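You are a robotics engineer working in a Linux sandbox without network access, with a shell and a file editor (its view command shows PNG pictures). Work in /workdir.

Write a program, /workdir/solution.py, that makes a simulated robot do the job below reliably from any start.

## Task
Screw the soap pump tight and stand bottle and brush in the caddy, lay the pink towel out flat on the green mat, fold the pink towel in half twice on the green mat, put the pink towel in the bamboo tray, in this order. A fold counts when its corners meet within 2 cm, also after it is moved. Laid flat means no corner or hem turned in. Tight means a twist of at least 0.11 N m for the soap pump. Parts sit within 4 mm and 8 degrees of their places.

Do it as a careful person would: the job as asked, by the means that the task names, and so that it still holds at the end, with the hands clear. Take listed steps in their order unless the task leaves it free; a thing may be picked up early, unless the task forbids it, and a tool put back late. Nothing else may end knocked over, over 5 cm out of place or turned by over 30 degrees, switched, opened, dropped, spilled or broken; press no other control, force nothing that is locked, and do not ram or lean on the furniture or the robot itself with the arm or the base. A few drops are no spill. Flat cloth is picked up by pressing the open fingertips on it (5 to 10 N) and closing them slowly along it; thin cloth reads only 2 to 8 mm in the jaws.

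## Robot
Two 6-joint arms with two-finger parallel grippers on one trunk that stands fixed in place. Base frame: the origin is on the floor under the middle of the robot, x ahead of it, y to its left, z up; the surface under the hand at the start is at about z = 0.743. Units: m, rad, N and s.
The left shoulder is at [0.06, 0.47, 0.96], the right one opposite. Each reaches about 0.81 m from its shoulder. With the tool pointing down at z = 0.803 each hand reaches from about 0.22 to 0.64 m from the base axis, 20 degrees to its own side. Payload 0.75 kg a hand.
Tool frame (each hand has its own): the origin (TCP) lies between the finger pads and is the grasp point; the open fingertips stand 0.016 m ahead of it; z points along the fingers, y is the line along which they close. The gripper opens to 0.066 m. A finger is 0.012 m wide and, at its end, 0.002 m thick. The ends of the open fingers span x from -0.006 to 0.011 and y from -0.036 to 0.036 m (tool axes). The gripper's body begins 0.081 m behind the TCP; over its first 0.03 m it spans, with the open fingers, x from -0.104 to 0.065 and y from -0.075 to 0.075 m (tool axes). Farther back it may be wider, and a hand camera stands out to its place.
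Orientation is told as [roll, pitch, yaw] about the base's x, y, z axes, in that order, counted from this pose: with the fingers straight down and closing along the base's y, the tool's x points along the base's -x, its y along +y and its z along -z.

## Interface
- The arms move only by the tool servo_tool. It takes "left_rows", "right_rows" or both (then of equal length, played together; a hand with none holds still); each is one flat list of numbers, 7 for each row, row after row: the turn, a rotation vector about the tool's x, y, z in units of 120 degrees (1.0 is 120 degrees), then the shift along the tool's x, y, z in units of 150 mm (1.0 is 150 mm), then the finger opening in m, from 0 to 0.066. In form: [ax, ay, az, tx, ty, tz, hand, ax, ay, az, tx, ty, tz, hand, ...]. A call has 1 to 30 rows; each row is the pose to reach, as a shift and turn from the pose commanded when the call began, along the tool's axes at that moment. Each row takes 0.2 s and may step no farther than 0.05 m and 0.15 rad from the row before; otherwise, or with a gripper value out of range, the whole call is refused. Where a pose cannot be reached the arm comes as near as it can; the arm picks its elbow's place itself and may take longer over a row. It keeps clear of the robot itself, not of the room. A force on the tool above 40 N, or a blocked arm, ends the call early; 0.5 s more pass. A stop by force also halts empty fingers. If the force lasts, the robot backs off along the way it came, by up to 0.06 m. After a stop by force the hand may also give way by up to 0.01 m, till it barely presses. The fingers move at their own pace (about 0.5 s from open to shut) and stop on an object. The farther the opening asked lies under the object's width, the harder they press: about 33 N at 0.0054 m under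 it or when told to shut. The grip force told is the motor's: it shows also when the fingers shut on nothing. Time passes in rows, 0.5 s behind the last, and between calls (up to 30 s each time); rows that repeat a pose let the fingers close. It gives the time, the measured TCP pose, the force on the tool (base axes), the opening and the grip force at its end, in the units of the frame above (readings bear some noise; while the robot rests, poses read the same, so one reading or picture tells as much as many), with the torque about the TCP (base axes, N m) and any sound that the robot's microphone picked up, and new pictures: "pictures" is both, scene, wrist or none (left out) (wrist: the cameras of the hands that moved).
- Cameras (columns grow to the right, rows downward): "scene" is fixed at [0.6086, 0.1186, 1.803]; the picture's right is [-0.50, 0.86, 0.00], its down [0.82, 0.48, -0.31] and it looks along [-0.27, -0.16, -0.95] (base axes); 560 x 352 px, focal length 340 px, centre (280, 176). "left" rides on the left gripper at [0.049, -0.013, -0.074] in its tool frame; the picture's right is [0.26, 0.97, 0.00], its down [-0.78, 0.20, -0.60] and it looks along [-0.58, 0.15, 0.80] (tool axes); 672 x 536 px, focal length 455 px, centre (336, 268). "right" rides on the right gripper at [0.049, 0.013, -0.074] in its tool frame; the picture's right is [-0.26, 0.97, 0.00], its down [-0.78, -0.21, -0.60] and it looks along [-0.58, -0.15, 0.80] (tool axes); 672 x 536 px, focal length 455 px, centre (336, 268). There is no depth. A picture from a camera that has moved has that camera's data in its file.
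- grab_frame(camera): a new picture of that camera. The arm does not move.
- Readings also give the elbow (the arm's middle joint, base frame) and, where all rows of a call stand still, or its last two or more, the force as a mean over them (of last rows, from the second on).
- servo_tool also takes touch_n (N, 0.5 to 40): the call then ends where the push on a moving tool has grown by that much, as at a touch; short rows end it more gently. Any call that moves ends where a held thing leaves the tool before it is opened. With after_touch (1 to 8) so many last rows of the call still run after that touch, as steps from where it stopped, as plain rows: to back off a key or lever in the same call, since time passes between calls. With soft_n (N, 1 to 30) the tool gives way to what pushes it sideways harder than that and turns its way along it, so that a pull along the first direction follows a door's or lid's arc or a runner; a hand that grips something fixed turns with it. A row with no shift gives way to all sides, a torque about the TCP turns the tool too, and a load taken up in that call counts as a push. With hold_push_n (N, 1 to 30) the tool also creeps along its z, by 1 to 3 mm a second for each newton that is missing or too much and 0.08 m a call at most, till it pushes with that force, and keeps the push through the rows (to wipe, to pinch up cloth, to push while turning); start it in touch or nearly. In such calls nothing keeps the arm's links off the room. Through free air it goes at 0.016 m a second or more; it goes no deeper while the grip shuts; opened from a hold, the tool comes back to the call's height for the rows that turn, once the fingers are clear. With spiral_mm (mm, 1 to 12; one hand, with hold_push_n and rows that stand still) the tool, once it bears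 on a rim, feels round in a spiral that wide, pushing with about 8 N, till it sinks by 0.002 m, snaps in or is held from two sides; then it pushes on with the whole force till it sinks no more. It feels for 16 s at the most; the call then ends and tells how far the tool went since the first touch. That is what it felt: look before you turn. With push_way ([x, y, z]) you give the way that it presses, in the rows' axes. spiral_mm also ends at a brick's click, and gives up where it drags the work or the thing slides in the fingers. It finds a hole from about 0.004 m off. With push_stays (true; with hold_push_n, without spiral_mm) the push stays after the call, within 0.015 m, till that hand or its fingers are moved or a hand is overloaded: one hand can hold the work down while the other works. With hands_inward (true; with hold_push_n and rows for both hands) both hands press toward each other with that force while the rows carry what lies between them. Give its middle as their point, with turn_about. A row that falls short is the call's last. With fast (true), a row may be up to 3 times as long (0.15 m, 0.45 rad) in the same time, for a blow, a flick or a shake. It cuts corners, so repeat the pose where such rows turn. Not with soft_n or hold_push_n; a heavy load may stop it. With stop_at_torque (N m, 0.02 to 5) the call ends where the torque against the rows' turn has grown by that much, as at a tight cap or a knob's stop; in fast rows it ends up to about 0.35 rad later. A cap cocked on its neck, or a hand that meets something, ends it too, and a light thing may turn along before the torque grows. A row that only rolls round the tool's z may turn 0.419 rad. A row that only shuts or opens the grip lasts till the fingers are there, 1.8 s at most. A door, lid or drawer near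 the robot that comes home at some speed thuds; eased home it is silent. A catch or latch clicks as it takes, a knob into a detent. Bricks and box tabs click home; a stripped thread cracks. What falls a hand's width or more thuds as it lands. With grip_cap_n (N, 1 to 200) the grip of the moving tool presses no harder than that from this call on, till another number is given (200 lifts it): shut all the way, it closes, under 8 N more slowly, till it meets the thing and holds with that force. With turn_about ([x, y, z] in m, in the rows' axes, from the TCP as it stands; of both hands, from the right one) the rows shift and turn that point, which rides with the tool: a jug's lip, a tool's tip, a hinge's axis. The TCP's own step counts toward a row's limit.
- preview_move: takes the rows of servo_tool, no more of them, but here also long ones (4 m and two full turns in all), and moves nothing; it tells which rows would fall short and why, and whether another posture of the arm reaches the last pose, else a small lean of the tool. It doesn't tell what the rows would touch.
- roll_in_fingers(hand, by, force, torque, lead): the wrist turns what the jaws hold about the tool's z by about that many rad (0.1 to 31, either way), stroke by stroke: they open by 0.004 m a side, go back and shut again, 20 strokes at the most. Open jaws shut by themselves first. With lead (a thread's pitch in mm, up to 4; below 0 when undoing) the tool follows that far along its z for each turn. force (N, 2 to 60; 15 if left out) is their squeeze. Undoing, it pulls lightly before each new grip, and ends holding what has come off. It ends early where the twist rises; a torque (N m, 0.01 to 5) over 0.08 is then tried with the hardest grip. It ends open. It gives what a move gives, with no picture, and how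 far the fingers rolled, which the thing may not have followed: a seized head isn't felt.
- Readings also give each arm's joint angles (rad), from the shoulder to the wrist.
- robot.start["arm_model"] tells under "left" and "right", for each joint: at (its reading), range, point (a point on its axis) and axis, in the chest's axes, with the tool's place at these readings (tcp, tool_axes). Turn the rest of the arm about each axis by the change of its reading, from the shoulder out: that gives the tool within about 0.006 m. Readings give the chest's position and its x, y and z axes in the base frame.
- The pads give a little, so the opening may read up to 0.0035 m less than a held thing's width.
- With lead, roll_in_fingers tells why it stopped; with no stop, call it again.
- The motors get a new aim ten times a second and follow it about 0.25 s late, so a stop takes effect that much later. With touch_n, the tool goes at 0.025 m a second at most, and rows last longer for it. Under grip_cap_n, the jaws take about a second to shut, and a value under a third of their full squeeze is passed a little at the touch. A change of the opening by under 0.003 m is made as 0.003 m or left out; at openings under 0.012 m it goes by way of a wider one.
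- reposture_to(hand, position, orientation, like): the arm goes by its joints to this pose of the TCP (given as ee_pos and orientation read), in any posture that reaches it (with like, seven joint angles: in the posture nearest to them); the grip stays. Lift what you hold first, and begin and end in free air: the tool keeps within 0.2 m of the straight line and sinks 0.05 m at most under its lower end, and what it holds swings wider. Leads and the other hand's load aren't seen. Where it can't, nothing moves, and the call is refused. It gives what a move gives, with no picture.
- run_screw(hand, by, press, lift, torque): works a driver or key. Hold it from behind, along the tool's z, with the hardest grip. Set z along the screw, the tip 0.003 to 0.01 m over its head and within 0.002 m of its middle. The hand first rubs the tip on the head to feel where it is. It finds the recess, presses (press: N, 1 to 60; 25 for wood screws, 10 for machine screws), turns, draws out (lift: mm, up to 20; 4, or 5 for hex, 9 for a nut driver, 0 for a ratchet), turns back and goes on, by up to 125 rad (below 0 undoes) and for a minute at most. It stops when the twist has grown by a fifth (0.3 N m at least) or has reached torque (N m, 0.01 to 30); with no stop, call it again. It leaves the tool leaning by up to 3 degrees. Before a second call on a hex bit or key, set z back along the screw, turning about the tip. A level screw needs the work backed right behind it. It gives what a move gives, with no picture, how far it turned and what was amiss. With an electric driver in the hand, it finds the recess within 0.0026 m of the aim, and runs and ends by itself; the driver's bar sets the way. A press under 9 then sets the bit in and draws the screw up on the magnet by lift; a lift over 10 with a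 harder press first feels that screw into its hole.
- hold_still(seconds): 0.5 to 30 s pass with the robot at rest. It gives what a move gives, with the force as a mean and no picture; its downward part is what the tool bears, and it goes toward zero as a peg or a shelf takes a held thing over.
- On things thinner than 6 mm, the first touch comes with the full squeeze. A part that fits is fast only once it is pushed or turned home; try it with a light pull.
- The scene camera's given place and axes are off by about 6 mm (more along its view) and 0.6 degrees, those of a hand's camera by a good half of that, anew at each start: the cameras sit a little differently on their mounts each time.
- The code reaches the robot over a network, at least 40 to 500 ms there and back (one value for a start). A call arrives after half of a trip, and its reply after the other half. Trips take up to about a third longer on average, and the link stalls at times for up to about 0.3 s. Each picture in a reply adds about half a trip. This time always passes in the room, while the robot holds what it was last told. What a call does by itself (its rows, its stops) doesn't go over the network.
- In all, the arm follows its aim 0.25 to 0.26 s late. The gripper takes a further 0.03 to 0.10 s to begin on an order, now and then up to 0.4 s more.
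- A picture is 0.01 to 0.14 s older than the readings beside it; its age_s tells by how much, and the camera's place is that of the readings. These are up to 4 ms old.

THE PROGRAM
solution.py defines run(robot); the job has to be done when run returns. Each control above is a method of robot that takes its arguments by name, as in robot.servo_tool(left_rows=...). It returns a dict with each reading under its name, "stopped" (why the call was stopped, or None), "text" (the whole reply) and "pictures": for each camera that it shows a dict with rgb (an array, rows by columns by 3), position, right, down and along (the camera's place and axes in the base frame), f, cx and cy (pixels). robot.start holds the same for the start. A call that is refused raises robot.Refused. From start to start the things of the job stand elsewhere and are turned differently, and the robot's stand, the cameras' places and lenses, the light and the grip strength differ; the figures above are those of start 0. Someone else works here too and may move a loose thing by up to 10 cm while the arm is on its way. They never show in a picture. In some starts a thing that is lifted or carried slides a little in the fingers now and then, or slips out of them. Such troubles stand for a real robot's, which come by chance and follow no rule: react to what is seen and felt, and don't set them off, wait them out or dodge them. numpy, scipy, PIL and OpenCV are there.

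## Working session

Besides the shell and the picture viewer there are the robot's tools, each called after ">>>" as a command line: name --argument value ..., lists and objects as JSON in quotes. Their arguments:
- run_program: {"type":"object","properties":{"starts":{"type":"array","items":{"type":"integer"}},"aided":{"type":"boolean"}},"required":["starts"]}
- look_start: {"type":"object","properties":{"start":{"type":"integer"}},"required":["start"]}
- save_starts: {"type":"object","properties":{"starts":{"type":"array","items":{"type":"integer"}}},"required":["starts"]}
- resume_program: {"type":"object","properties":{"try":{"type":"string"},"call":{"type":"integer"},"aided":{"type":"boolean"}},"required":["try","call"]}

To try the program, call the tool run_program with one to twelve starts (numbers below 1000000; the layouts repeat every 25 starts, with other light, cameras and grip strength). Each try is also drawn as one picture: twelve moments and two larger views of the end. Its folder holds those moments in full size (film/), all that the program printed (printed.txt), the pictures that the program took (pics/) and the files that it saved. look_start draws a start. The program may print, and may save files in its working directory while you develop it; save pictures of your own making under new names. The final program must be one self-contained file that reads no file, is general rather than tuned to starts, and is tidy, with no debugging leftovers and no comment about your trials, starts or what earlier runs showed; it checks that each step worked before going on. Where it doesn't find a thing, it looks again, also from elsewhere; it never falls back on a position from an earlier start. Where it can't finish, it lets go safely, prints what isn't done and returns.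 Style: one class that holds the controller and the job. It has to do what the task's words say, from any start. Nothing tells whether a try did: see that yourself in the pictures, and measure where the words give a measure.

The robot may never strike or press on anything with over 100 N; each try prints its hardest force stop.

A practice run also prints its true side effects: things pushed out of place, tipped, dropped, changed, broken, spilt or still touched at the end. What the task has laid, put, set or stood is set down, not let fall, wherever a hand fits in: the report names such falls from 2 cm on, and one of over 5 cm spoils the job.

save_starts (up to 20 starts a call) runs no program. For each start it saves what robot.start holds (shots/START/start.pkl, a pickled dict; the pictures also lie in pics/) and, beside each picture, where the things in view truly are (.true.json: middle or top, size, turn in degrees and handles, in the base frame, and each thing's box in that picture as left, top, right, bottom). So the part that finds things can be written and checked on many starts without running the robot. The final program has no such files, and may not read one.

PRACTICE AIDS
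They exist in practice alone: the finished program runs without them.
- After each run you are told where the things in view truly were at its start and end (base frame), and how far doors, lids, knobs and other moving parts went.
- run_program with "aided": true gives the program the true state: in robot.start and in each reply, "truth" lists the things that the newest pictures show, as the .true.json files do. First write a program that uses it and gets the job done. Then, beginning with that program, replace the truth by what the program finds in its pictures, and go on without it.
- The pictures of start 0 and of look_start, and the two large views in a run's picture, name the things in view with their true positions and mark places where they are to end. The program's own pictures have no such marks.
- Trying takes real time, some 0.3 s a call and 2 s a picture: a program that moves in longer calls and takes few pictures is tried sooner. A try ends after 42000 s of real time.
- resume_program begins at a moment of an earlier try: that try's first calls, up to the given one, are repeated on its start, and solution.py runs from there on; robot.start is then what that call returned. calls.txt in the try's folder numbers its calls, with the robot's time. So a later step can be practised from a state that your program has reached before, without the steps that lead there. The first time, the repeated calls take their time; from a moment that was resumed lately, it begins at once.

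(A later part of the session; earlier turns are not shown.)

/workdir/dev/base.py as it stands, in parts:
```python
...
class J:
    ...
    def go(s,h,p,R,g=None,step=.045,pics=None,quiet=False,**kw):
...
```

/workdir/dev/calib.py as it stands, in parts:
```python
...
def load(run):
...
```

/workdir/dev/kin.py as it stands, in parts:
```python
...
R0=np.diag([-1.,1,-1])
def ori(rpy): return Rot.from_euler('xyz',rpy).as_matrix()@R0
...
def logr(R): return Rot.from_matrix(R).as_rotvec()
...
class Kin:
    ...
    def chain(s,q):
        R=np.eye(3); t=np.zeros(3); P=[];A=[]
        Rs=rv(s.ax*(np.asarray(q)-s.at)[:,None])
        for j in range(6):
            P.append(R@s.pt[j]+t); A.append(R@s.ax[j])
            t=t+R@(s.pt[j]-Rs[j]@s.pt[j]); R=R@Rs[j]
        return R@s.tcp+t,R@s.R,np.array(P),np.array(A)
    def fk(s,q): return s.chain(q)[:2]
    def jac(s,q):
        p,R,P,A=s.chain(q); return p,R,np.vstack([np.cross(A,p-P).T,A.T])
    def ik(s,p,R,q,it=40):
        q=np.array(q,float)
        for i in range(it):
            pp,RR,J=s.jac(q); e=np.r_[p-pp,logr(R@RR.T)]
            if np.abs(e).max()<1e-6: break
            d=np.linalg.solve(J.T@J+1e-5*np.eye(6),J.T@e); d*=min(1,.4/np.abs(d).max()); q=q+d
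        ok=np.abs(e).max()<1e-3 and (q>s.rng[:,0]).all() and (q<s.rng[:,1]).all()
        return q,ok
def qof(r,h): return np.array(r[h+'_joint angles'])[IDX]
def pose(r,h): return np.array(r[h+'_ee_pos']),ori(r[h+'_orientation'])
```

View /workdir/dev/m1.png

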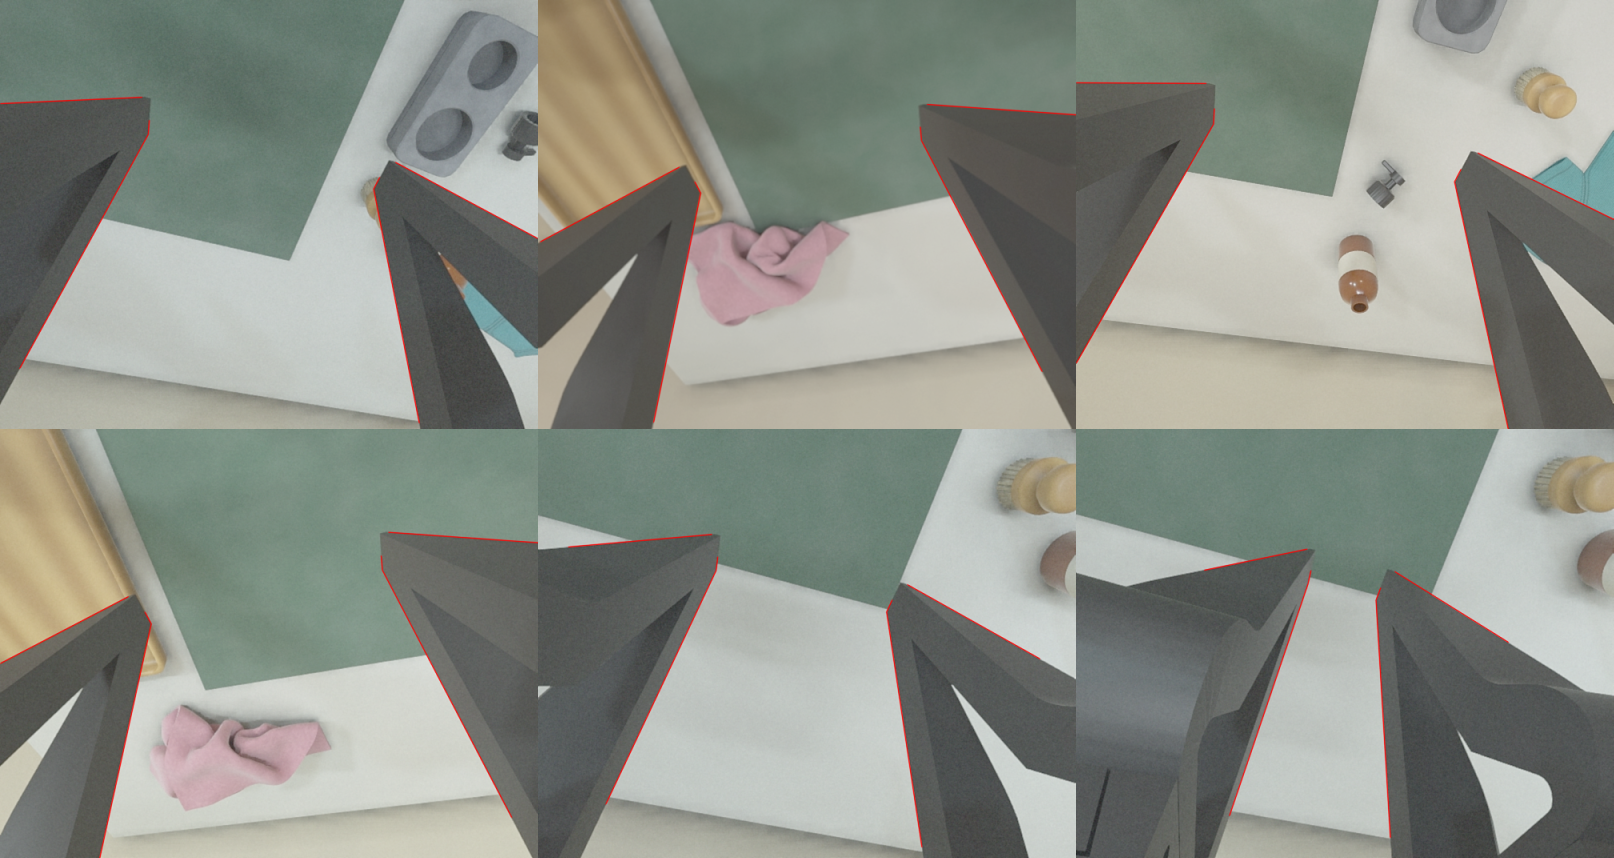

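```bash
cd /workdir/dev; cat > t4.py <<'E'
from base import *
def grav(K,q):
    p,R,P,A=K.chain(q)
    ms=[(1,(P[1]+P[2])/2,.8),(2,(P[2]+P[4])/2,.75),(4,(P[4]+p)/2-.02*R[:,2]-.02*R[:,0],.8)]
    t=np.zeros(6)
    for j in range(6):
        for k,c,m in ms:
            if k>=j or (k==4 and j==5): t[j]+=A[j]@np.cross(c-P[j],[0,0,-9.81*m])
    return t
for run in('005_start0','005_start1'):
    st,log=pickle.load(open(f'/workdir/runs/{run}/log.pkl','rb'))
    for h in H:
        K=Kin(st,h); L=[];T=[];G=[];DQ=[]; qp=K.at
        for hh,p,R,r in log:
            if hh!=h: continue
            if 'out of reach' in r['text']: break
            q,_=K.ik(*pose(r,h),qof(r,h)); qc,_=K.ik(p,R,q); J_=K.jac(q)[2]
            L.append(q-qc); T.append(J_.T@np.r_[r[h+'_contact_force'],r[h+'_ft_torque']]); G.append(grav(K,q)); DQ.append(q-qp); qp=q
        L,T,G,DQ=map(np.array,(L,T,G,DQ))
        for j in range(6):
            A=np.c_[T[:,j],G[:,j],np.ones(len(L))]; c=np.linalg.lstsq(A,L[:,j]*1000,rcond=None)[0]
            m=np.abs(DQ[:,j])>.03
            B=np.c_[np.sign(DQ[:,j]),G[:,j],np.ones(len(L)),DQ[:,j],np.sign(DQ[:,j])*np.abs(G[:,j])][m]; d=np.linalg.lstsq(B,L[m,j]*1000,rcond=None)[0]
            print(run,h,j,'lagstd %.1f'%(L[:,j].std()*1000),'torque fit',np.round(c,1),'res %.1f'%np.std(A@c-L[:,j]*1000),'| dir fit',np.round(d,1),'res %.1f'%np.std(B@d-L[m,j]*1000))
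E
python3 t4.py
```

```text
005_start0 left 0 lagstd 5.7 torque fit [-0.3  0.  -2.9] res 5.7 | dir fit [-5.3 -0.  -2.4  7.9  0. ] res 4.9
005_start0 left 1 lagstd 14.0 torque fit [-3.4 -0.5  3.8] res 13.3 | dir fit [ -6.2   2.7 -12.3  -7.7  -1.4] res 3.6
005_start0 left 2 lagstd 11.1 torque fit [  2.9  13.  -42.8] res 6.5 | dir fit [ 67.9   7.1 -20.5 -10.9 -19.9] res 6.7
005_start0 left 3 lagstd 6.2 torque fit [ -0.3 -16.    1.1] res 5.6 | dir fit [  1.7 -31.2  -1.1 -18.1  -2.5] res 4.4
005_start0 left 4 lagstd 6.8 torque fit [-0.9 23.9 -4.2] res 6.1 | dir fit [-2.8 12.5 -2.7 -5.1 -1.6] res 4.6
005_start0 left 5 lagstd 5.6 torque fit [90.4 16.  -0.9] res 4.2 | dir fit [-4.8 38.2 -2.   0.8 23.3] res 4.2
005_start0 right 0 lagstd 7.4 torque fit [ 0.8  0.  -3.1] res 7.3 | dir fit [-3.1  0.  -3.2  4.7  0. ] res 7.2
005_start0 right 1 lagstd 15.2 torque fit [-16.6   0.3   0.4] res 11.8 | dir fit [-14.    2.5 -17.4  -5.    0. ] res 6.9
005_start0 right 2 lagstd 11.1 torque fit [ 2.9 -5.5 25.6] res 7.2 | dir fit [-23.5  12.5 -35.4 -13.    6.3] res 7.8
005_start0 right 3 lagstd 7.9 torque fit [ -2.1 -18.7   1.8] res 7.1 | dir fit [ -0.2 -38.9  -0.5  -3.8 -22.8] res 4.7
005_start0 right 4 lagstd 6.5 torque fit [ 0.1 19.4 -6. ] res 6.1 | dir fit [  1.3   1.9  -4.2 -11.8  -4.7] res 5.2
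005_start0 right 5 lagstd 8.4 torque fit [ 11.6 107.5  -4.6] res 7.9 | dir fit [ -3.4 115.3  -4.5   0.4  60.6] res 7.6
005_start1 left 0 lagstd 5.6 torque fit [ 1.2  0.  -0.1] res 5.6 | dir fit [-4.4  0.   0.3  2.7  0. ] res 4.5
005_start1 left 1 lagstd 18.2 torque fit [-2.  -1.5  9.9] res 17.5 | dir fit [-10.2   2.9 -11.6  -8.5  -1.3] res 4.7
005_start1 left 2 lagstd 14.3 torque fit [  3.2  28.2 -96. ] res 9.6 | dir fit [ 17.7  26.2 -87.  -15.9  -5.7] res 7.8
005_start1 left 3 lagstd 5.9 torque fit [  3.1 -10.5  -1.5] res 5.5 | dir fit [ -0.9 -26.5  -3.3 -11.8  -2.6] res 4.1
005_start1 left 4 lagstd 8.6 torque fit [-1.2  5.2 -3.7] res 8.2 | dir fit [  0.7 -11.4  -2.2 -13.9 -12. ] res 6.0
005_start1 left 5 lagstd 6.7 torque fit [ 48.4 -26.7   1.4] res 6.6 | dir fit [ -1.8 -19.3   1.3  -0.9 -70.2] res 5.2
005_start1 right 0 lagstd 5.8 torque fit [ 1.2  0.  -3. ] res 5.7 | dir fit [-3.7  0.  -3.6  7.2  0. ] res 5.3
005_start1 right 1 lagstd 16.1 torque fit [-11.6   0.7   0.7] res 12.7 | dir fit [-10.6   2.8 -14.7  -4.8  -0.9] res 7.2
005_start1 right 2 lagstd 13.2 torque fit [  2.7 -16.1  61.8] res 8.6 | dir fit [-24.6   7.6 -18.4 -14.2   6.4] res 9.6
005_start1 right 3 lagstd 6.0 torque fit [  7.5 -16.1   2.1] res 5.1 | dir fit [ -1.4 -26.    0.3  -6.4  -8.3] res 4.0
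005_start1 right 4 lagstd 8.7 torque fit [-0.1  9.5 -4.9] res 8.6 | dir fit [  1.7 -17.6  -2.2 -19.2  -5.2] res 6.7
005_start1 right 5 lagstd 7.6 torque fit [31.3 71.  -4.8] res 7.2 | dir fit [ -3.3  77.6  -5.7   2.6 -75.1] res 6.7
```

```bash
cd /workdir/dev; cat > t4.py <<'E'
from base import *
for run,h in(('005_start1','left'),):
    st,log=pickle.load(open(f'/workdir/runs/{run}/log.pkl','rb'))
    K=Kin(st,h); qp=K.at
    np.set_printoptions(formatter={'float':lambda x:'%6.1f'%x})
    for hh,p,R,r in log:
        if hh!=h: continue
        q,_=K.ik(*pose(r,h),qof(r,h)); qc,_=K.ik(p,R,q); J_=K.jac(q)[2]
        print((q-qp)*10,(q-qc)*1000,J_.T@np.r_[r[h+'_contact_force'],r[h+'_ft_torque']], np.array(r[h+'_contact_force'])); qp=q
E
python3 t4.py
```

```text
[   0.0   -0.0    0.0   -0.0   -0.0   -0.0] [   0.5   -1.3    1.3   -1.3   -1.6    0.4] [  -0.2   -0.2    0.3   -0.1    0.3    0.0] [  -0.9    1.5    0.0]
[  -6.7   -7.7   10.1    3.6   -5.6  -21.5] [   5.0    9.9   -9.0    0.2   -5.8    6.1] [  -0.5   -0.1   -2.9    0.2   -2.2   -0.0] [   9.8   -1.1    0.9]
[   1.4    0.4    1.4    1.2   -2.0    1.9] [   1.1  -12.4   -5.4    6.1    2.0   -5.5] [   0.2   -1.2   -1.5    0.3    0.3   -0.0] [  -1.9    0.7    6.7]
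[   2.7    6.8  -11.2   -2.2    7.9    0.9] [  -7.0  -29.2   41.3    5.1  -23.5   -2.4] [   0.2    1.1    3.4   -0.4    1.7    0.0] [  -8.3    4.6   -6.5]
[   4.0    3.5   -2.9    0.8   -1.5   19.1] [  -2.8  -11.0   11.1   -8.6    3.5   -4.4] [   0.7    0.9    3.9   -0.5    3.0   -0.0] [  -8.7   10.9   -3.1]
[  -4.4   -0.7    0.4   -1.2    4.5  -11.6] [   4.2   29.8   -4.7    9.7    3.7   15.0] [   0.2    2.1    1.2    0.0   -0.7   -0.0] [  -0.4   -0.8   -6.3]
[  -1.7   -7.2    6.8   -0.5   -4.0   -9.1] [  -4.2   12.5   -5.0    4.9    5.9    0.6] [   0.0   -0.2   -3.1    0.3   -1.4   -0.0] [   8.0   -2.9    6.1]
[   1.2    2.0   -3.7    0.4    0.8   -0.8] [ -12.8  -23.4   18.5    1.6   -5.7   -5.2] [   0.2    0.4    2.8   -0.3    1.5    0.0] [  -7.4    3.1   -6.5]
[   4.7    8.0   -6.4   -2.4    0.8    8.9] [  -4.4  -14.1   10.6   -3.6   -4.7   -5.9] [  -0.1    2.5    4.8    0.1    3.2   -0.0] [ -11.9   13.0   -6.5]
[  -1.3    0.1   -0.4    0.6    0.7   -3.4] [  -0.1   -1.0    0.3   -0.7    0.6    1.2] [   0.3    2.0    4.3   -0.1    3.0    0.0] [ -13.5   10.7   -6.0]
[   1.2   -4.7    7.7    4.0   -5.5   21.1] [  -2.5   22.4   -4.0   -5.1    2.0   -5.3] [  -1.8   -0.1   -3.7    0.1   -2.5    0.0] [  10.6   -8.6    2.2]
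[   2.5   -2.3   -0.4   -4.9    2.7   -4.7] [   2.4   17.9    2.4   -1.8   -6.8   10.3] [  -0.6    1.1   -0.7   -0.2   -1.4   -0.0] [   4.4   -4.3   -2.0]
[  -4.5   -1.2    1.6    1.7   -0.1  -15.6] [   2.7   16.3   -1.6   -0.2  -12.1    6.4] [   0.0   -0.1   -3.6    0.1   -2.6   -0.0] [   8.9   -7.3    3.4]
[   2.1    7.6   -8.0   -1.5    3.3    1.5] [   1.0  -15.7   18.6    0.4  -10.6    2.2] [  -0.2    1.7    4.2    0.0    2.8   -0.0] [ -11.1   12.4   -5.5]
[  -3.1   -8.7   14.2    0.9  -11.2   -5.3] [  13.6   22.4  -19.6   -8.1   12.2   16.0] [   0.3    0.0   -2.9    0.1   -1.5   -0.0] [   7.8   -5.7   -0.1]
[   5.9    4.2  -10.3   -0.9   10.2   10.3] [   1.2  -28.7   35.8  -10.1  -20.3    2.3] [  -0.3    1.1    3.4   -0.1    1.8   -0.0] [  -4.0    9.2   -6.5]
[  -4.9    4.6   -4.4    1.4    1.8   -8.6] [   4.1  -16.7   19.6    0.4  -12.0   12.4] [   0.3    1.8    4.6   -0.2    3.3    0.1] [ -15.8   11.3   -6.4]
[   2.7   -2.5    4.4   -3.9   -2.4    4.7] [  -2.6   30.2  -10.9    7.0    3.1   -5.5] [   0.8   -0.5   -4.0   -0.2   -2.7   -0.0] [   9.9  -12.1    3.6]
[  -2.6    2.8   -4.3    4.3    0.8   -5.4] [   3.2   -9.9    9.2   -6.8   -6.8    7.1] [   0.9    1.9    4.6   -0.0    3.3    0.1] [ -15.6   10.3   -5.4]
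[   1.9   -5.2    4.2   -2.1    0.6    2.9] [  -7.8   25.8  -13.0    6.2   -2.4   -9.3] [  -0.2   -0.1   -3.4   -0.2   -2.8   -0.0] [   9.4   -8.4    4.3]
[   0.4   -1.9   -0.3    3.6    1.1   18.7] [  -1.0   17.5   -7.1   -7.7    6.9   -5.8] [  -0.9   -0.0   -3.1   -0.1   -2.0    0.0] [   8.0   -7.7    8.9]
[  -6.6    0.3    4.0    1.9   -2.3  -24.2] [  -2.2  -19.6    4.5    3.6   -5.4    1.2] [   0.2   -1.3   -1.2    0.4    0.1    0.0] [   0.1   -0.7    4.4]
[  10.6    7.4  -10.0   -8.0    2.1    8.0] [  -1.1  -12.3   15.3    1.0   -6.6    4.8] [  -1.4    2.3    4.2    0.2    3.3    0.0] [  -5.1   17.9   -7.6]
[  -3.6   -7.5   11.2    2.0   -5.5    6.3] [  10.9   16.8   -4.2  -10.9    5.7    2.3] [   0.5   -0.0   -3.1   -0.1   -1.8   -0.1] [   5.9   -8.4    2.7]
[  -4.3    0.5    0.5    2.8   -1.1   -5.0] [   1.5  -12.2   -4.5   -0.6    7.0   -3.8] [   0.0   -0.3    1.1   -0.1    1.1    0.0] [  -3.6    2.2    1.3]
[  -1.0   -2.9    0.2    1.0    1.3   -9.6] [   5.5   15.2   12.5   -0.7   -8.5    5.3] [   0.2    1.7    1.5   -0.2   -0.3   -0.0] [   1.0   -1.5   -5.9]
[   2.4   -0.1   -1.9   -3.0    1.3    0.7] [ -10.6    1.9   25.7   12.5  -19.2    0.3] [   0.0    1.8    1.8    0.1   -0.1    0.0] [   0.8   -0.5   -6.2]
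[   2.1    5.7   -4.1    0.4    1.3   20.7] [  -1.7  -10.5    3.4   -3.8    0.9   -6.9] [  -0.2    1.2    4.1   -0.1    2.3   -0.0] [  -8.6   10.0   -6.4]
[  -2.4    7.4   -9.8    0.9    3.6   -2.0] [ 152.1 -204.4   -0.0  -13.2   57.6  176.6] [   0.1    0.9    1.9   -0.1    2.4    0.1] [ -11.4    7.9   -2.4]
[  -0.0   -0.1    0.1    0.0   -0.1   -0.0] [ 151.3 -207.7    0.0  -12.4   52.0  176.7] [   0.4    0.8    1.7    0.0    2.1    0.1] [ -10.5    6.4   -2.1]
[  -0.0    0.2   -0.4    0.0    0.2    0.0] [ 149.7 -208.7   -0.0  -10.8   57.1  175.0] [   0.2    0.4    1.2    0.1    1.7   -0.0] [  -8.8    5.8   -1.5]
[  -0.0    0.0   -0.1    0.0    0.0    0.0] [ 149.7 -208.7   -0.0  -10.8   57.2  174.7] [  -0.1    0.5    1.2    0.0    1.6   -0.0] [  -8.0    5.9   -1.5]
[  -0.0   -0.0    0.0    0.0   -0.0   -0.0] [ 149.3 -208.7    0.0   -9.7   56.4  170.1] [   0.0   -1.2   -0.7    0.0   -0.1    0.0] [   2.0   -1.5    2.9]
[   0.0   -0.1    0.1   -0.0   -0.1   -0.0] [ 149.4 -208.3    0.0   -9.7   55.9  170.5] [   0.5   -1.2   -0.6    0.2   -0.0    0.0] [   1.3   -1.9    2.8]
[   0.0   -0.0    0.2   -0.0   -0.1   -0.0] [ 149.5 -202.7   -0.0  -10.7   54.2  170.2] [   0.5    0.4    1.2    0.1    1.7   -0.0] [  -8.9    5.3   -1.4]
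[  -0.0    0.1   -0.3    0.0    0.2    0.0] [ 149.1 -206.1   -0.0  -10.1   55.2  169.6] [  -0.0    0.1    0.9   -0.0    1.4   -0.0] [  -7.1    5.1   -0.9]
[   0.0   -0.0    0.1   -0.0   -0.0    0.0] [ 149.8 -204.4    0.0  -10.6   56.1  170.1] [   0.3   -1.4   -1.0    0.1   -0.4   -0.0] [   3.0   -2.8    3.2]
[  -0.0   -0.0    0.1   -0.0   -0.0   -0.0] [ 149.8 -204.1   -0.0  -10.6   55.8  170.1] [  -0.4   -1.4   -0.9   -0.1   -0.3   -0.0] [   3.0   -1.2    3.0]
[ -26.2  -19.1   19.5    0.6   -0.7  -26.1] [-1633.3 -408.6  146.0  151.5  347.7 -1590.7] [   0.2    0.1    2.6   -0.2    1.3    0.0] [   2.1   -5.0   -6.0]
```

```bash
cd /workdir; cat > solution.py <<'E'
import sys; sys.path.insert(0,'/workdir/dev')
from base import *
def show(r,*skip):
    print('\n'.join(l for l in r['text'].split('\n') if not l.startswith(('right_','chest','left_elbow','left joints')+skip)),flush=True)
def run(robot):
    j=J(robot); h='left'; K=j.K[h]; D=ori([0,0,0])
    np.set_printoptions(formatter={'float':lambda x:'%6.1f'%x})
    def step(p,R=D,tag='',**kw):
        r=j.go(h,p,R,quiet=True,**kw); q,_=K.ik(*pose(r,h),qof(r,h)); qc,_=K.ik(np.array(p),R,q)
        print(tag,'%.1f'%r['time_s'],'cmd',(np.array(p)-c)*1000,'is',(pose(r,h)[0]-c)*1000,'lag',(q-qc)*1000,'F',np.array(r[h+'_contact_force']),r['stopped'],flush=True); return r
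    c=np.array([.42,.1,.82])
    if robot.start['left_ee_pos'][0]<.33:
        step(c+[0,0,.05]); step(c); step(c); 
        r=robot.hold_still(seconds=3); print((pose(r,h)[0]-c)*1000)
        for z in(-2,-4,-6,-3,0,3,6,9,12,15,18,15,12,9,6,3,0): step(c+[0,0,z/1000],tag='z')
        for z in(3,6,9,12,9,6,3,0,-3,-6,-3,0): step(c+[0,z/1000,0],tag='y')
        # dither
        for amp,n in((.015,10),(.02,8),(.012,14)):
            step(c+[.03,0,.03]); step(c)
            rows=[]
            q0,_=K.ik(c,D,K.at)
            for i in range(n+1):
                a=amp*(1-i/n)*(-1)**i*np.array([1,2.2,2,1.3,1.3,1.3]); p,R=K.fk(q0+a*np.array([1,1,-1,1,1,1])*.7)
                rows+=list(logr(D.T@R)/np.radians(120))+list(D.T@(p-c)/.15)+[.066]
            r=robot.servo_tool(left_rows=[float(x) for x in rows]); q,_=K.ik(*pose(r,h),qof(r,h)); print('dither',(pose(r,h)[0]-c)*1000,(q-q0)*1000)
    else:
        step(c); step(c+[0,0,-.04])
        print(robot.preview_move(left_rows=[0,0,0,0,0,.1,.066]))
        for tn in(3,8):
            r=step(c+[0,0,-.09],touch_n=tn,step=.01); show(r)
            r=robot.servo_tool(left_rows=[0,0,0,0,0,0,.066]*3); show(r)
            for k in range(4):
                r=robot.servo_tool(left_rows=[0,0,0,0,0,-.01/.15,.066]); print(r['left_ee_pos'],r['left_contact_force'],r['left_orientation'])
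            r=robot.reposture_to(hand='left',position=[float(x) for x in c+[0,0,-.04]],orientation=[0,0,0]); show(r); j.cmd[h]=(c+[0,0,-.04],D)
        r=step(c+[0,0,-.062]);
        r=robot.servo_tool(left_rows=[0,0,0,0,0,0,.066]*5,hold_push_n=7); show(r)
        r=robot.servo_tool(left_rows=sum([[0,0,0,0,0,0,float(g)] for g in np.linspace(.06,0,10)],[]),hold_push_n=7); show(r)
        for k in range(4):
            r=robot.servo_tool(left_rows=[0,0,0,0,0,-.01/.15,.0]); print(r['left_ee_pos'],r['left_contact_force'],r['left_orientation'])
        r=robot.reposture_to(hand='left',position=[.42,.1,.95],orientation=[0,0,0]); show(r)
        q=np.array([.8,.45,1.9,0,-.8,0]); p,R=K.fk(q); print(p*1000)
        r=robot.reposture_to(hand='left',position=[float(x) for x in p],orientation=[float(x) for x in Rot.from_matrix(R@R0).as_euler('xyz')],like=[.8,.45,0,1.9,0,-.8,0]); show(r)
E
python3 -c "
import sys; sys.path.insert(0,'/workdir/dev')
from base import *
K=Kin(pickle.load(open('shots/0/start.pkl','rb')),'left'); print(K.fk([.8,.45,1.9,0,-.8,0]))"
```

```text
(array([0.476 , 0.0415, 0.9976]), array([[ 0.0144,  0.7173,  0.6966],
       [-0.016 ,  0.6968, -0.7171],
       [-0.9998, -0.0008,  0.0215]]))
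```

>>> run_program --starts '[0,1]'

```text
start 0: the program ran to its end; ended at 60 s after 42 calls; force stops 0; side effects: none; picture: runs/006_start0/film.png
truly, at the start (base frame, m): stone caddy middle [0.323, 0.336, 0.757], turned -95.0 degrees; soap bottle middle [0.481, 0.389, 0.794], turned 145.0 degrees; nail brush middle [0.439, 0.316, 0.773], turned -94.0 degrees; soap pump middle [0.336, 0.429, 0.753], turned 58.0 degrees; pink towel middle [0.608, -0.288, 0.766], its own corners [[0.627, -0.371, 0.743], [0.671, -0.278, 0.743], [0.59, -0.146, 0.743], [0.65, -0.344, 0.805]], 20% lying open; green mat top [0.38, -0.005, 0.743], turned -90.0 degrees; towel tray top [0.37, -0.395, 0.746], turned -90.0 degrees; bamboo tray middle [0.37, -0.395, 0.751], turned -90.0 degrees
truly, at the end (base frame, m): stone caddy middle [0.323, 0.336, 0.757], turned -95.0 degrees; soap bottle middle [0.481, 0.389, 0.794], turned 145.0 degrees; nail brush middle [0.439, 0.316, 0.773], turned -94.0 degrees; soap pump middle [0.336, 0.429, 0.753], turned 58.0 degrees; pink towel middle [0.608, -0.288, 0.766], its own corners [[0.627, -0.371, 0.743], [0.671, -0.278, 0.743], [0.59, -0.146, 0.743], [0.65, -0.344, 0.805]], 20% lying open; green mat top [0.38, -0.005, 0.743], turned -90.0 degrees; towel tray top [0.37, -0.395, 0.746], turned -90.0 degrees; bamboo tray middle [0.37, -0.395, 0.751], turned -90.0 degrees
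g [   2.2   15.4   -8.5    1.7    4.4    1.4] F [   8.7   -8.2    0.1] None
y 31.9 cmd [   0.0    9.0    0.0] is [  -2.4    7.9   -8.7] lag [   4.3   23.0  -11.3    1.7    6.6    3.5] F [   9.6   -8.1   -1.3] None
y 33.1 cmd [   0.0   12.0    0.0] is [  -3.1   12.3  -12.1] lag [   3.3   28.4   -8.6    1.6    5.6    2.5] F [  11.7  -10.9   -2.7] None
y 34.2 cmd [   0.0    9.0    0.0] is [  -3.1   12.4  -12.0] lag [  -1.0   21.1    4.8    1.6   -0.5   -1.8] F [   1.2   -0.5   -3.3] None
y 35.4 cmd [   0.0    6.0    0.0] is [  -2.0    8.6   -8.6] lag [  -1.4   13.3    6.7    1.6   -4.5   -4.1] F [  -4.9    5.9   -3.4] None
y 36.5 cmd [   0.0    3.0    0.0] is [  -1.6    5.2   -5.7] lag [  -1.9    6.6    8.5    3.2   -5.2   -5.3] F [  -7.3    7.2   -1.7] None
y 37.7 cmd [   0.0    0.0    0.0] is [  -1.1    1.9   -2.5] lag [  -1.3   -0.9   10.8    0.8   -6.4   -3.7] F [  -8.7    8.6   -1.1] None
y 38.9 cmd [   0.0   -3.0    0.0] is [   0.2   -2.2    1.7] lag [  -1.6   -8.4    9.7    0.7   -7.7   -3.9] F [ -10.0   11.5    0.6] None
y 40.0 cmd [   0.0   -6.0    0.0] is [  -0.6   -5.3    2.6] lag [  -0.3  -11.5   12.3    0.7   -7.2   -4.6] F [ -11.6   11.2    0.8] None
y 41.2 cmd [   0.0   -3.0    0.0] is [  -0.4   -5.2    2.6] lag [   3.3   -3.8   -2.2    0.6   -0.3    1.0] F [   3.4   -3.9    1.4] None
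y 42.4 cmd [   0.0    0.0    0.0] is [  -0.7   -1.7   -0.4] lag [   3.0    5.5   -8.9    0.8    6.9    2.6] F [   5.3   -5.9    1.1] None
 43.6 cmd [  30.0    0.0   30.0] is [  28.7   -0.1   31.6] lag [   1.2   -9.8   12.8    1.6   -8.6    0.7] F [ -12.0   10.9   -0.6] None
 44.7 cmd [   0.0    0.0    0.0] is [  -1.3    3.2  -13.1] lag [  -3.2   29.1   -7.0    1.7    6.1   -8.1] F [  12.0  -12.1   -3.7] None
dither [  -2.1    2.5  -10.3] [  -0.6   20.6   -1.1    0.3    3.1   -0.8]
 49.2 cmd [  30.0    0.0   30.0] is [  29.4    1.1   32.4] lag [  -1.0  -11.5   13.1    0.9   -6.5   -1.3] F [ -12.8   12.2   -0.4] None
 50.4 cmd [   0.0    0.0    0.0] is [  -0.1    1.9  -10.9] lag [  -2.8   29.1  -15.2    1.0   10.8   -5.4] F [  10.9  -11.0   -3.4] None
dither [  -2.5    2.4  -11.5] [   0.4   22.3    0.1   -0.5    1.0   -1.5]
 54.3 cmd [  30.0    0.0   30.0] is [  26.4   -0.3   31.4] lag [   4.7  -15.0   23.2    0.9  -13.1    2.5] F [ -11.4   11.3    0.3] None
 55.6 cmd [   0.0    0.0    0.0] is [   0.0    1.9   -9.2] lag [  -3.2   24.2  -12.1    1.7    9.1   -9.0] F [   9.8   -9.6   -2.4] None
dither [  -1.9    2.2  -10.8] [  -1.0   22.6   -3.0    1.9    3.1    0.0]

start 1: the program ran to its end; ended at 30 s after 26 calls; force stops 0; side effects: none; picture: runs/006_start1/film.png
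truly, at the start (base frame, m): stone caddy middle [0.296, 0.326, 0.757], turned -91.0 degrees; soap bottle middle [0.643, 0.304, 0.794], turned 84.0 degrees; nail brush middle [0.384, 0.435, 0.773], turned -124.0 degrees; soap pump middle [0.527, 0.312, 0.753], turned -164.0 degrees; pink towel middle [0.669, -0.269, 0.766], its own corners [[0.662, -0.347, 0.743], [0.741, -0.283, 0.743], [0.706, -0.124, 0.743], [0.702, -0.325, 0.813]], 20% lying open; green mat top [0.38, -0.005, 0.743], turned -90.0 degrees; towel tray top [0.37, -0.395, 0.746], turned -90.0 degrees; bamboo tray middle [0.37, -0.395, 0.751], turned -90.0 degrees
truly, at the end (base frame, m): stone caddy middle [0.296, 0.326, 0.757], turned -91.0 degrees; soap bottle middle [0.643, 0.304, 0.794], turned 84.0 degrees; nail brush middle [0.384, 0.435, 0.773], turned -124.0 degrees; soap pump middle [0.527, 0.312, 0.753], turned -164.0 degrees; pink towel middle [0.669, -0.269, 0.766], its own corners [[0.662, -0.347, 0.743], [0.741, -0.283, 0.743], [0.706, -0.124, 0.743], [0.702, -0.325, 0.813]], 20% lying open; green mat top [0.38, -0.005, 0.743], turned -90.0 degrees; towel tray top [0.37, -0.395, 0.746], turned -90.0 degrees; bamboo tray middle [0.37, -0.395, 0.751], turned -90.0 degrees
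, as far along as the tool got
time_s: 12.8
left_ee_pos: [0.419, 0.101, 0.759]
left_orientation: [0.003, 0.005, -0.007]
left_contact_force: [0.8, 0.3, 1.5]
left_mean force: [1.0, -0.36, 1.58]
left_ft_torque: [-0.07, 0.05, -0.04]
left_grip_width: 0.0658
left_gripper_force: 0.0
left_joint angles: [0.799, 0.831, 0.0, 1.3, 0.002, 1.018, 0.791]
[0.4174, 0.1027, 0.7591] [7.5, -7.2, -5.4] [0.01, 0.012, -0.003]
[0.4156, 0.1045, 0.7631] [5.4, -5.7, -7.2] [0.021, 0.021, -0.003]
[0.4152, 0.105, 0.7731] [3.6, -3.8, -5.7] [0.023, 0.023, -0.004]
[0.4143, 0.1057, 0.7813] [-0.5, 0.5, -6.4] [0.026, 0.028, -0.003]
time_s: 16.8
left_ee_pos: [0.4189, 0.1018, 0.7776]
left_orientation: [0.009, 0.005, -0.003]
left_contact_force: [0.0, 0.1, 4.1]
left_ft_torque: [0.19, 0.25, 0.01]
left_grip_width: 0.066
left_gripper_force: 0.0
left_joint angles: [0.799, 0.798, 0.0, 1.295, -0.002, 1.059, 0.794]
 17.6 cmd [   0.0    0.0  -62.0] is [  -0.9    1.5  -61.2] lag [   0.0   -2.0    0.9   -2.4    8.9   -1.7] F [   0.7    0.1   12.0] None
time_s: 19.2
left_ee_pos: [0.4191, 0.1014, 0.7588]
left_orientation: [0.005, 0.002, -0.003]
left_contact_force: [1.1, -0.2, 11.7]
left_mean force: [1.03, -0.46, 11.64]
left_ft_torque: [-0.11, 0.29, -0.06]
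left_grip_width: 0.0656
left_gripper_force: 0.1
left_joint angles: [0.799, 0.833, 0.0, 1.299, -0.002, 1.018, 0.796]
time_s: 22.1
left_ee_pos: [0.419, 0.0993, 0.7586]
left_orientation: [-0.003, 0.0, -0.002]
left_contact_force: [1.7, -2.0, 10.5]
left_mean force: [1.17, -1.96, 10.46]
left_ft_torque: [0.27, 0.23, -0.01]
left_grip_width: 0.0
left_gripper_force: 22.2
left_joint angles: [0.801, 0.831, 0.0, 1.3, 0.003, 1.007, 0.798]
[0.4183, 0.1005, 0.7586] [2.2, -3.5, 0.5] [0.002, 0.004, -0.004]
[0.4151, 0.1039, 0.7589] [6.5, -7.1, -3.3] [0.018, 0.021, -0.002]
[0.4126, 0.1068, 0.76] [5.7, -8.0, -6.1] [0.031, 0.033, -0.002]
[0.4117, 0.1077, 0.7685] [1.6, -1.7, -6.9] [0.037, 0.039, -0.002]
time_s: 26.5
left_ee_pos: [0.4176, 0.1016, 0.9209]
left_orientation: [0.037, 0.039, -0.002]
left_contact_force: [-0.7, -1.0, -5.7]
left_ft_torque: [-0.21, -0.14, 0.01]
left_grip_width: 0.0
left_gripper_force: 22.8
left_joint angles: [0.799, 0.642, 0.0, 1.077, 0.003, 1.477, 0.796]
[ 476.0   41.6  997.7]
time_s: 29.9
left_ee_pos: [0.4767, 0.0402, 0.9698]
left_orientation: [-0.227, -1.539, -0.574]
left_contact_force: [8.5, -8.5, -5.9]
left_ft_torque: [0.17, 0.27, 0.07]
left_grip_width: 0.0
left_gripper_force: 22.9
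left_joint angles: [0.801, 0.496, 0.0, 1.899, -0.002, -0.791, 0.007]
```

```bash
cd /workdir; cat runs/006_start0/printed.txt; cat runs/006_start1/printed.txt
```

```text
 1.8 cmd [   0.0    0.0   50.0] is [  -4.5    0.8   54.2] lag [   4.3  -11.6    6.3    2.4   14.5    1.6] F [  -9.7   10.0   -0.3] None
 3.1 cmd [   0.0    0.0    0.0] is [   0.3   -3.4    8.3] lag [   3.4   -8.9  -13.6    2.2   14.6    0.5] F [   2.4   -3.8    3.1] None
 4.4 cmd [   0.0    0.0    0.0] is [   0.3   -2.9    7.2] lag [   3.0   -7.0  -13.1    1.5   14.4    0.4] F [   1.4   -1.8    3.8] None
[  -0.2   -2.1    5.8]
z 9.5 cmd [   0.0    0.0   -2.0] is [  -0.2   -2.0    3.9] lag [   2.7   -5.2  -11.8    0.8   16.3    0.4] F [  -1.7    0.7    3.0] None
z 10.7 cmd [   0.0    0.0   -4.0] is [   0.0   -2.2    2.2] lag [   2.2   -5.7  -11.9    2.3   15.4   -0.8] F [  -1.4   -0.3    3.4] None
z 12.0 cmd [   0.0    0.0   -6.0] is [   0.6   -2.5   -0.1] lag [   2.3   -4.2  -13.8    0.7   14.4   -0.0] F [  -0.4    0.5    3.8] None
z 13.2 cmd [   0.0    0.0   -3.0] is [   0.7   -2.6   -0.4] lag [   1.7    0.5  -10.6    2.3    5.0   -1.2] F [  -1.0   -0.2    2.0] None
z 14.3 cmd [   0.0    0.0    0.0] is [   0.2   -2.0   -0.6] lag [   2.1    5.8   -8.7    0.8    2.2   -0.2] F [  -0.8    1.0    0.3] None
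z 15.5 cmd [   0.0    0.0    3.0] is [  -0.8   -0.8   -0.5] lag [   1.9    9.7   -5.6    0.9    2.2   -0.5] F [  -2.5    2.0   -1.0] None
z 16.7 cmd [   0.0    0.0    6.0] is [  -1.6   -0.1   -0.7] lag [   1.7   16.3   -6.2    1.7    4.0   -1.0] F [  -1.9    2.5   -1.7] None
z 17.9 cmd [   0.0    0.0    9.0] is [  -2.2    0.7    0.0] lag [   1.5   17.3    0.3    1.8   -2.1   -1.3] F [   3.8   -4.2   -2.2] None
z 19.0 cmd [   0.0    0.0   12.0] is [  -2.3    0.9    0.2] lag [   1.3   22.6    0.6    1.8   -4.8   -1.5] F [   3.5   -3.1   -3.6] None
z 20.1 cmd [   0.0    0.0   15.0] is [  -3.2    1.8    0.3] lag [   1.4   26.3    4.2    1.9   -6.5   -1.5] F [   2.2   -2.4   -4.5] None
z 21.3 cmd [   0.0    0.0   18.0] is [  -3.9    2.9    1.2] lag [   1.1   29.3    6.4    1.2   -5.3    0.3] F [  -1.4    1.6   -6.1] None
z 22.4 cmd [   0.0    0.0   15.0] is [  -3.7    2.6    1.8] lag [   1.2   25.3    0.8    1.2    4.3    0.5] F [   1.7   -2.7   -3.6] None
z 23.6 cmd [   0.0    0.0   12.0] is [  -2.8    1.9    2.2] lag [   0.9   19.3   -0.4    1.1    4.5    0.3] F [   2.8   -2.9   -2.3] None
z 24.7 cmd [   0.0    0.0    9.0] is [  -1.5    0.4    2.4] lag [   1.2   16.5   -6.9    1.0    6.7    0.7] F [   7.9   -8.3   -0.6] None
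z 25.9 cmd [   0.0    0.0    6.0] is [  -0.9    0.0    2.3] lag [   0.6   11.2   -7.5    1.7    7.6   -0.1] F [   5.0   -5.2   -0.4] None
z 27.1 cmd [   0.0    0.0    3.0] is [  -0.1   -0.9    2.0] lag [   1.1    5.9   -7.4    0.8    5.1    0.7] F [   5.2   -5.9    2.2] None
z 28.2 cmd [   0.0    0.0    0.0] is [   0.4   -1.3    1.6] lag [   0.1    1.6   -8.9    3.1    7.3   -1.2] F [   6.1   -5.7    2.2] None
y 29.5 cmd [   0.0    3.0    0.0] is [  -1.0    0.9   -1.9] lag [   3.4    8.9   -9.9    2.4    5.9    2.4] F [   5.9   -7.8    0.8] None
y 30.7 cmd [   0.0    6.0    0.0] is [  -1.2    5.2   -5.6] lag [   2.2   15.4   -8.5    1.7    4.4    1.4] F [   8.7   -8.2    0.1] None
y 31.9 cmd [   0.0    9.0    0.0] is [  -2.4    7.9   -8.7] lag [   4.3   23.0  -11.3    1.7    6.6    3.5] F [   9.6   -8.1   -1.3] None
y 33.1 cmd [   0.0   12.0    0.0] is [  -3.1   12.3  -12.1] lag [   3.3   28.4   -8.6    1.6    5.6    2.5] F [  11.7  -10.9   -2.7] None
y 34.2 cmd [   0.0    9.0    0.0] is [  -3.1   12.4  -12.0] lag [  -1.0   21.1    4.8    1.6   -0.5   -1.8] F [   1.2   -0.5   -3.3] None
y 35.4 cmd [   0.0    6.0    0.0] is [  -2.0    8.6   -8.6] lag [  -1.4   13.3    6.7    1.6   -4.5   -4.1] F [  -4.9    5.9   -3.4] None
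y 36.5 cmd [   0.0    3.0    0.0] is [  -1.6    5.2   -5.7] lag [  -1.9    6.6    8.5    3.2   -5.2   -5.3] F [  -7.3    7.2   -1.7] None
y 37.7 cmd [   0.0    0.0    0.0] is [  -1.1    1.9   -2.5] lag [  -1.3   -0.9   10.8    0.8   -6.4   -3.7] F [  -8.7    8.6   -1.1] None
y 38.9 cmd [   0.0   -3.0    0.0] is [   0.2   -2.2    1.7] lag [  -1.6   -8.4    9.7    0.7   -7.7   -3.9] F [ -10.0   11.5    0.6] None
y 40.0 cmd [   0.0   -6.0    0.0] is [  -0.6   -5.3    2.6] lag [  -0.3  -11.5   12.3    0.7   -7.2   -4.6] F [ -11.6   11.2    0.8] None
y 41.2 cmd [   0.0   -3.0    0.0] is [  -0.4   -5.2    2.6] lag [   3.3   -3.8   -2.2    0.6   -0.3    1.0] F [   3.4   -3.9    1.4] None
y 42.4 cmd [   0.0    0.0    0.0] is [  -0.7   -1.7   -0.4] lag [   3.0    5.5   -8.9    0.8    6.9    2.6] F [   5.3   -5.9    1.1] None
 43.6 cmd [  30.0    0.0   30.0] is [  28.7   -0.1   31.6] lag [   1.2   -9.8   12.8    1.6   -8.6    0.7] F [ -12.0   10.9   -0.6] None
 44.7 cmd [   0.0    0.0    0.0] is [  -1.3    3.2  -13.1] lag [  -3.2   29.1   -7.0    1.7    6.1   -8.1] F [  12.0  -12.1   -3.7] None
dither [  -2.1    2.5  -10.3] [  -0.6   20.6   -1.1    0.3    3.1   -0.8]
 49.2 cmd [  30.0    0.0   30.0] is [  29.4    1.1   32.4] lag [  -1.0  -11.5   13.1    0.9   -6.5   -1.3] F [ -12.8   12.2   -0.4] None
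 50.4 cmd [   0.0    0.0    0.0] is [  -0.1    1.9  -10.9] lag [  -2.8   29.1  -15.2    1.0   10.8   -5.4] F [  10.9  -11.0   -3.4] None
dither [  -2.5    2.4  -11.5] [   0.4   22.3    0.1   -0.5    1.0   -1.5]
 54.3 cmd [  30.0    0.0   30.0] is [  26.4   -0.3   31.4] lag [   4.7  -15.0   23.2    0.9  -13.1    2.5] F [ -11.4   11.3    0.3] None
 55.6 cmd [   0.0    0.0    0.0] is [   0.0    1.9   -9.2] lag [  -3.2   24.2  -12.1    1.7    9.1   -9.0] F [   9.8   -9.6   -2.4] None
dither [  -1.9    2.2  -10.8] [  -1.0   22.6   -3.0    1.9    3.1    0.0]
 2.0 cmd [   0.0    0.0    0.0] is [  -2.7    3.7    5.0] lag [  -0.7  -20.0   19.5   -1.5    4.8   -0.1] F [  -8.7   10.3    1.5] None
 2.8 cmd [   0.0    0.0  -40.0] is [   1.4   -1.2  -31.9] lag [   0.3  -14.0   -3.3   -1.8    8.8    1.1] F [   1.6   -1.2    3.8] None
{'stopped': None, 'text': 'every row is in reach', 'every row is in reach': '', 'pictures': {}}
 4.4 cmd [   0.0    0.0  -90.0] is [  -0.8    1.5  -50.8] lag [   0.1  -77.3    2.9   -3.1   84.3    1.7] F [  -4.9    3.5   -2.3] stopped in row 3 (left hand): the force on the tool changed by as much as was asked; the commanded pose now lies on the row's line, as far along as the tool got
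time_s: 4.4
left_ee_pos: [0.4192, 0.1015, 0.7692]
left_orientation: [0.009, 0.005, 0.0]
left_contact_force: [-4.9, 3.5, -2.3]
left_ft_torque: [-0.27, -0.17, 0.06]
left_grip_width: 0.066
left_gripper_force: 0.1
left_joint angles: [0.799, 0.813, 0.0, 1.295, -0.002, 1.044, 0.799]
stopped in row 3 (left hand): the force on the tool changed by as much as was asked; the commanded pose now lies on the row's line, as far along as the tool got
time_s: 5.6
left_ee_pos: [0.4192, 0.1015, 0.7694]
left_orientation: [0.009, 0.007, 0.0]
left_contact_force: [2.5, -1.5, -1.5]
left_mean force: [0.93, -1.15, -2.54]
left_ft_torque: [-0.13, 0.0, 0.0]
left_grip_width: 0.066
left_gripper_force: 0.1
left_joint angles: [0.799, 0.813, 0.0, 1.295, -0.002, 1.044, 0.799]
[0.4172, 0.1032, 0.7699] [9.3, -9.2, -5.6] [0.018, 0.014, 0.0]
[0.4159, 0.1047, 0.7778] [2.2, -1.3, -6.3] [0.024, 0.019, 0.0]
[0.4154, 0.1051, 0.7877] [0.1, 0.3, -6.2] [0.028, 0.023, 0.0]
[0.4156, 0.1051, 0.7972] [0.0, 0.0, -6.3] [0.028, 0.024, 0.0]
time_s: 9.7
left_ee_pos: [0.419, 0.1011, 0.7785]
left_orientation: [0.005, 0.005, -0.002]
left_contact_force: [2.0, -1.9, 3.0]
left_ft_torque: [0.22, 0.19, -0.01]
left_grip_width: 0.066
left_gripper_force: 0.0
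left_joint angles: [0.799, 0.796, 0.0, 1.297, 0.0, 1.058, 0.796]
 11.6 cmd [   0.0    0.0  -90.0] is [  -1.0    0.9  -61.0] lag [  -0.4  -59.5    7.0    1.7   58.2   -8.2] F [  -0.2    1.2    2.0] stopped in row 3 (left hand): the force on the tool changed by as much as was asked; the commanded pose now lies on the row's line, as far along as the tool got
time_s: 11.6
left_ee_pos: [0.419, 0.1009, 0.759]
left_orientation: [0.003, 0.005, -0.007]
left_contact_force: [-0.2, 1.2, 2.0]
left_ft_torque: [-0.36, -0.14, -0.08]
left_grip_width: 0.0653
left_gripper_force: 0.0
left_joint angles: [0.799, 0.833, 0.0, 1.3, 0.002, 1.018, 0.791]
stopped in row 3 (left hand): the force on the tool changed by as much as was asked; the commanded pose now lies on the row's line, as far along as the tool got
time_s: 12.8
left_ee_pos: [0.419, 0.101, 0.759]
left_orientation: [0.003, 0.005, -0.007]
left_contact_force: [0.8, 0.3, 1.5]
left_mean force: [1.0, -0.36, 1.58]
left_ft_torque: [-0.07, 0.05, -0.04]
left_grip_width: 0.0658
left_gripper_force: 0.0
left_joint angles: [0.799, 0.831, 0.0, 1.3, 0.002, 1.018, 0.791]
[0.4174, 0.1027, 0.7591] [7.5, -7.2, -5.4] [0.01, 0.012, -0.003]
[0.4156, 0.1045, 0.7631] [5.4, -5.7, -7.2] [0.021, 0.021, -0.003]
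[0.4152, 0.105, 0.7731] [3.6, -3.8, -5.7] [0.023, 0.023, -0.004]
[0.4143, 0.1057, 0.7813] [-0.5, 0.5, -6.4] [0.026, 0.028, -0.003]
time_s: 16.8
left_ee_pos: [0.4189, 0.1018, 0.7776]
left_orientation: [0.009, 0.005, -0.003]
left_contact_force: [0.0, 0.1, 4.1]
left_ft_torque: [0.19, 0.25, 0.01]
left_grip_width: 0.066
left_gripper_force: 0.0
left_joint angles: [0.799, 0.798, 0.0, 1.295, -0.002, 1.059, 0.794]
 17.6 cmd [   0.0    0.0  -62.0] is [  -0.9    1.5  -61.2] lag [   0.0   -2.0    0.9   -2.4    8.9   -1.7] F [   0.7    0.1   12.0] None
time_s: 19.2
left_ee_pos: [0.4191, 0.1014, 0.7588]
left_orientation: [0.005, 0.002, -0.003]
left_contact_force: [1.1, -0.2, 11.7]
left_mean force: [1.03, -0.46, 11.64]
left_ft_torque: [-0.11, 0.29, -0.06]
left_grip_width: 0.0656
left_gripper_force: 0.1
left_joint angles: [0.799, 0.833, 0.0, 1.299, -0.002, 1.018, 0.796]
time_s: 22.1
left_ee_pos: [0.419, 0.0993, 0.7586]
left_orientation: [-0.003, 0.0, -0.002]
left_contact_force: [1.7, -2.0, 10.5]
left_mean force: [1.17, -1.96, 10.46]
left_ft_torque: [0.27, 0.23, -0.01]
left_grip_width: 0.0
left_gripper_force: 22.2
left_joint angles: [0.801, 0.831, 0.0, 1.3, 0.003, 1.007, 0.798]
[0.4183, 0.1005, 0.7586] [2.2, -3.5, 0.5] [0.002, 0.004, -0.004]
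[0.4151, 0.1039, 0.7589] [6.5, -7.1, -3.3] [0.018, 0.021, -0.002]
[0.4126, 0.1068, 0.76] [5.7, -8.0, -6.1] [0.031, 0.033, -0.002]
[0.4117, 0.1077, 0.7685] [1.6, -1.7, -6.9] [0.037, 0.039, -0.002]
time_s: 26.5
left_ee_pos: [0.4176, 0.1016, 0.9209]
left_orientation: [0.037, 0.039, -0.002]
left_contact_force: [-0.7, -1.0, -5.7]
left_ft_torque: [-0.21, -0.14, 0.01]
left_grip_width: 0.0
left_gripper_force: 22.8
left_joint angles: [0.799, 0.642, 0.0, 1.077, 0.003, 1.477, 0.796]
[ 476.0   41.6  997.7]
time_s: 29.9
left_ee_pos: [0.4767, 0.0402, 0.9698]
left_orientation: [-0.227, -1.539, -0.574]
left_contact_force: [8.5, -8.5, -5.9]
left_ft_torque: [0.17, 0.27, 0.07]
left_grip_width: 0.0
left_gripper_force: 22.9
left_joint angles: [0.801, 0.496, 0.0, 1.899, -0.002, -0.791, 0.007]
```

```bash
cd /workdir; cat > solution.py <<'E'
import sys; sys.path.insert(0,'/workdir/dev')
from base import *
def run(robot):
    j=J(robot); h='left'; K=j.K[h]; D=ori([0,0,0])
    np.set_printoptions(formatter={'float':lambda x:'%6.1f'%x})
    def rep(r,tag):
        p,R=j.cmd[h]; q,_=K.ik(*pose(r,h),qof(r,h)); qc,_=K.ik(np.array(p),R,q)
        print(tag,'%.1f'%r['time_s'],'cmd',(np.array(p)-c)*1000,'is',(pose(r,h)[0]-c)*1000,'lag',(q-qc)*1000,'F',np.array(r[h+'_contact_force']),(r['stopped'] or '')[:10],flush=True); return r
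    def step(p,R=D,tag='',**kw): return rep(j.go(h,p,R,quiet=True,**kw),tag)
    def cyc(tag):
        for z in(.06,0,.06,0): step(c+[0,0,z],tag=tag)
    c=np.array([.42,.1,.82])
    step(c); cyc('a')
    if robot.start['left_ee_pos'][0]<.33:
        step(c+[0,0,.06])
        for k in range(3): rep(robot.hold_still(seconds=4),'hold')
        cyc('b')
        for k in range(3): rep(robot.hold_still(seconds=4),'hold')
        cyc('c')
        for z in(.06,0,.06,0): step(c+[0,0,z],tag='slow',step=.005)
    else:
        step(c+[0,0,-.07],tag='press'); step(c+[0,0,-.08],tag='press'); rep(robot.hold_still(seconds=2),'hold')
        step(c); cyc('b')
        step(c+[0,0,-.062])
        rep(robot.servo_tool(left_rows=[0,0,0,0,0,0,.066]*10,hold_push_n=7),'push')
        step(c); cyc('c')
        r=robot.reposture_to(hand='left',position=[float(x) for x in c],orientation=[0,0,0]); rep(r,'rep'); cyc('d')
        step(c,g=0); cyc('e')
E
```

```text
(no output)
```

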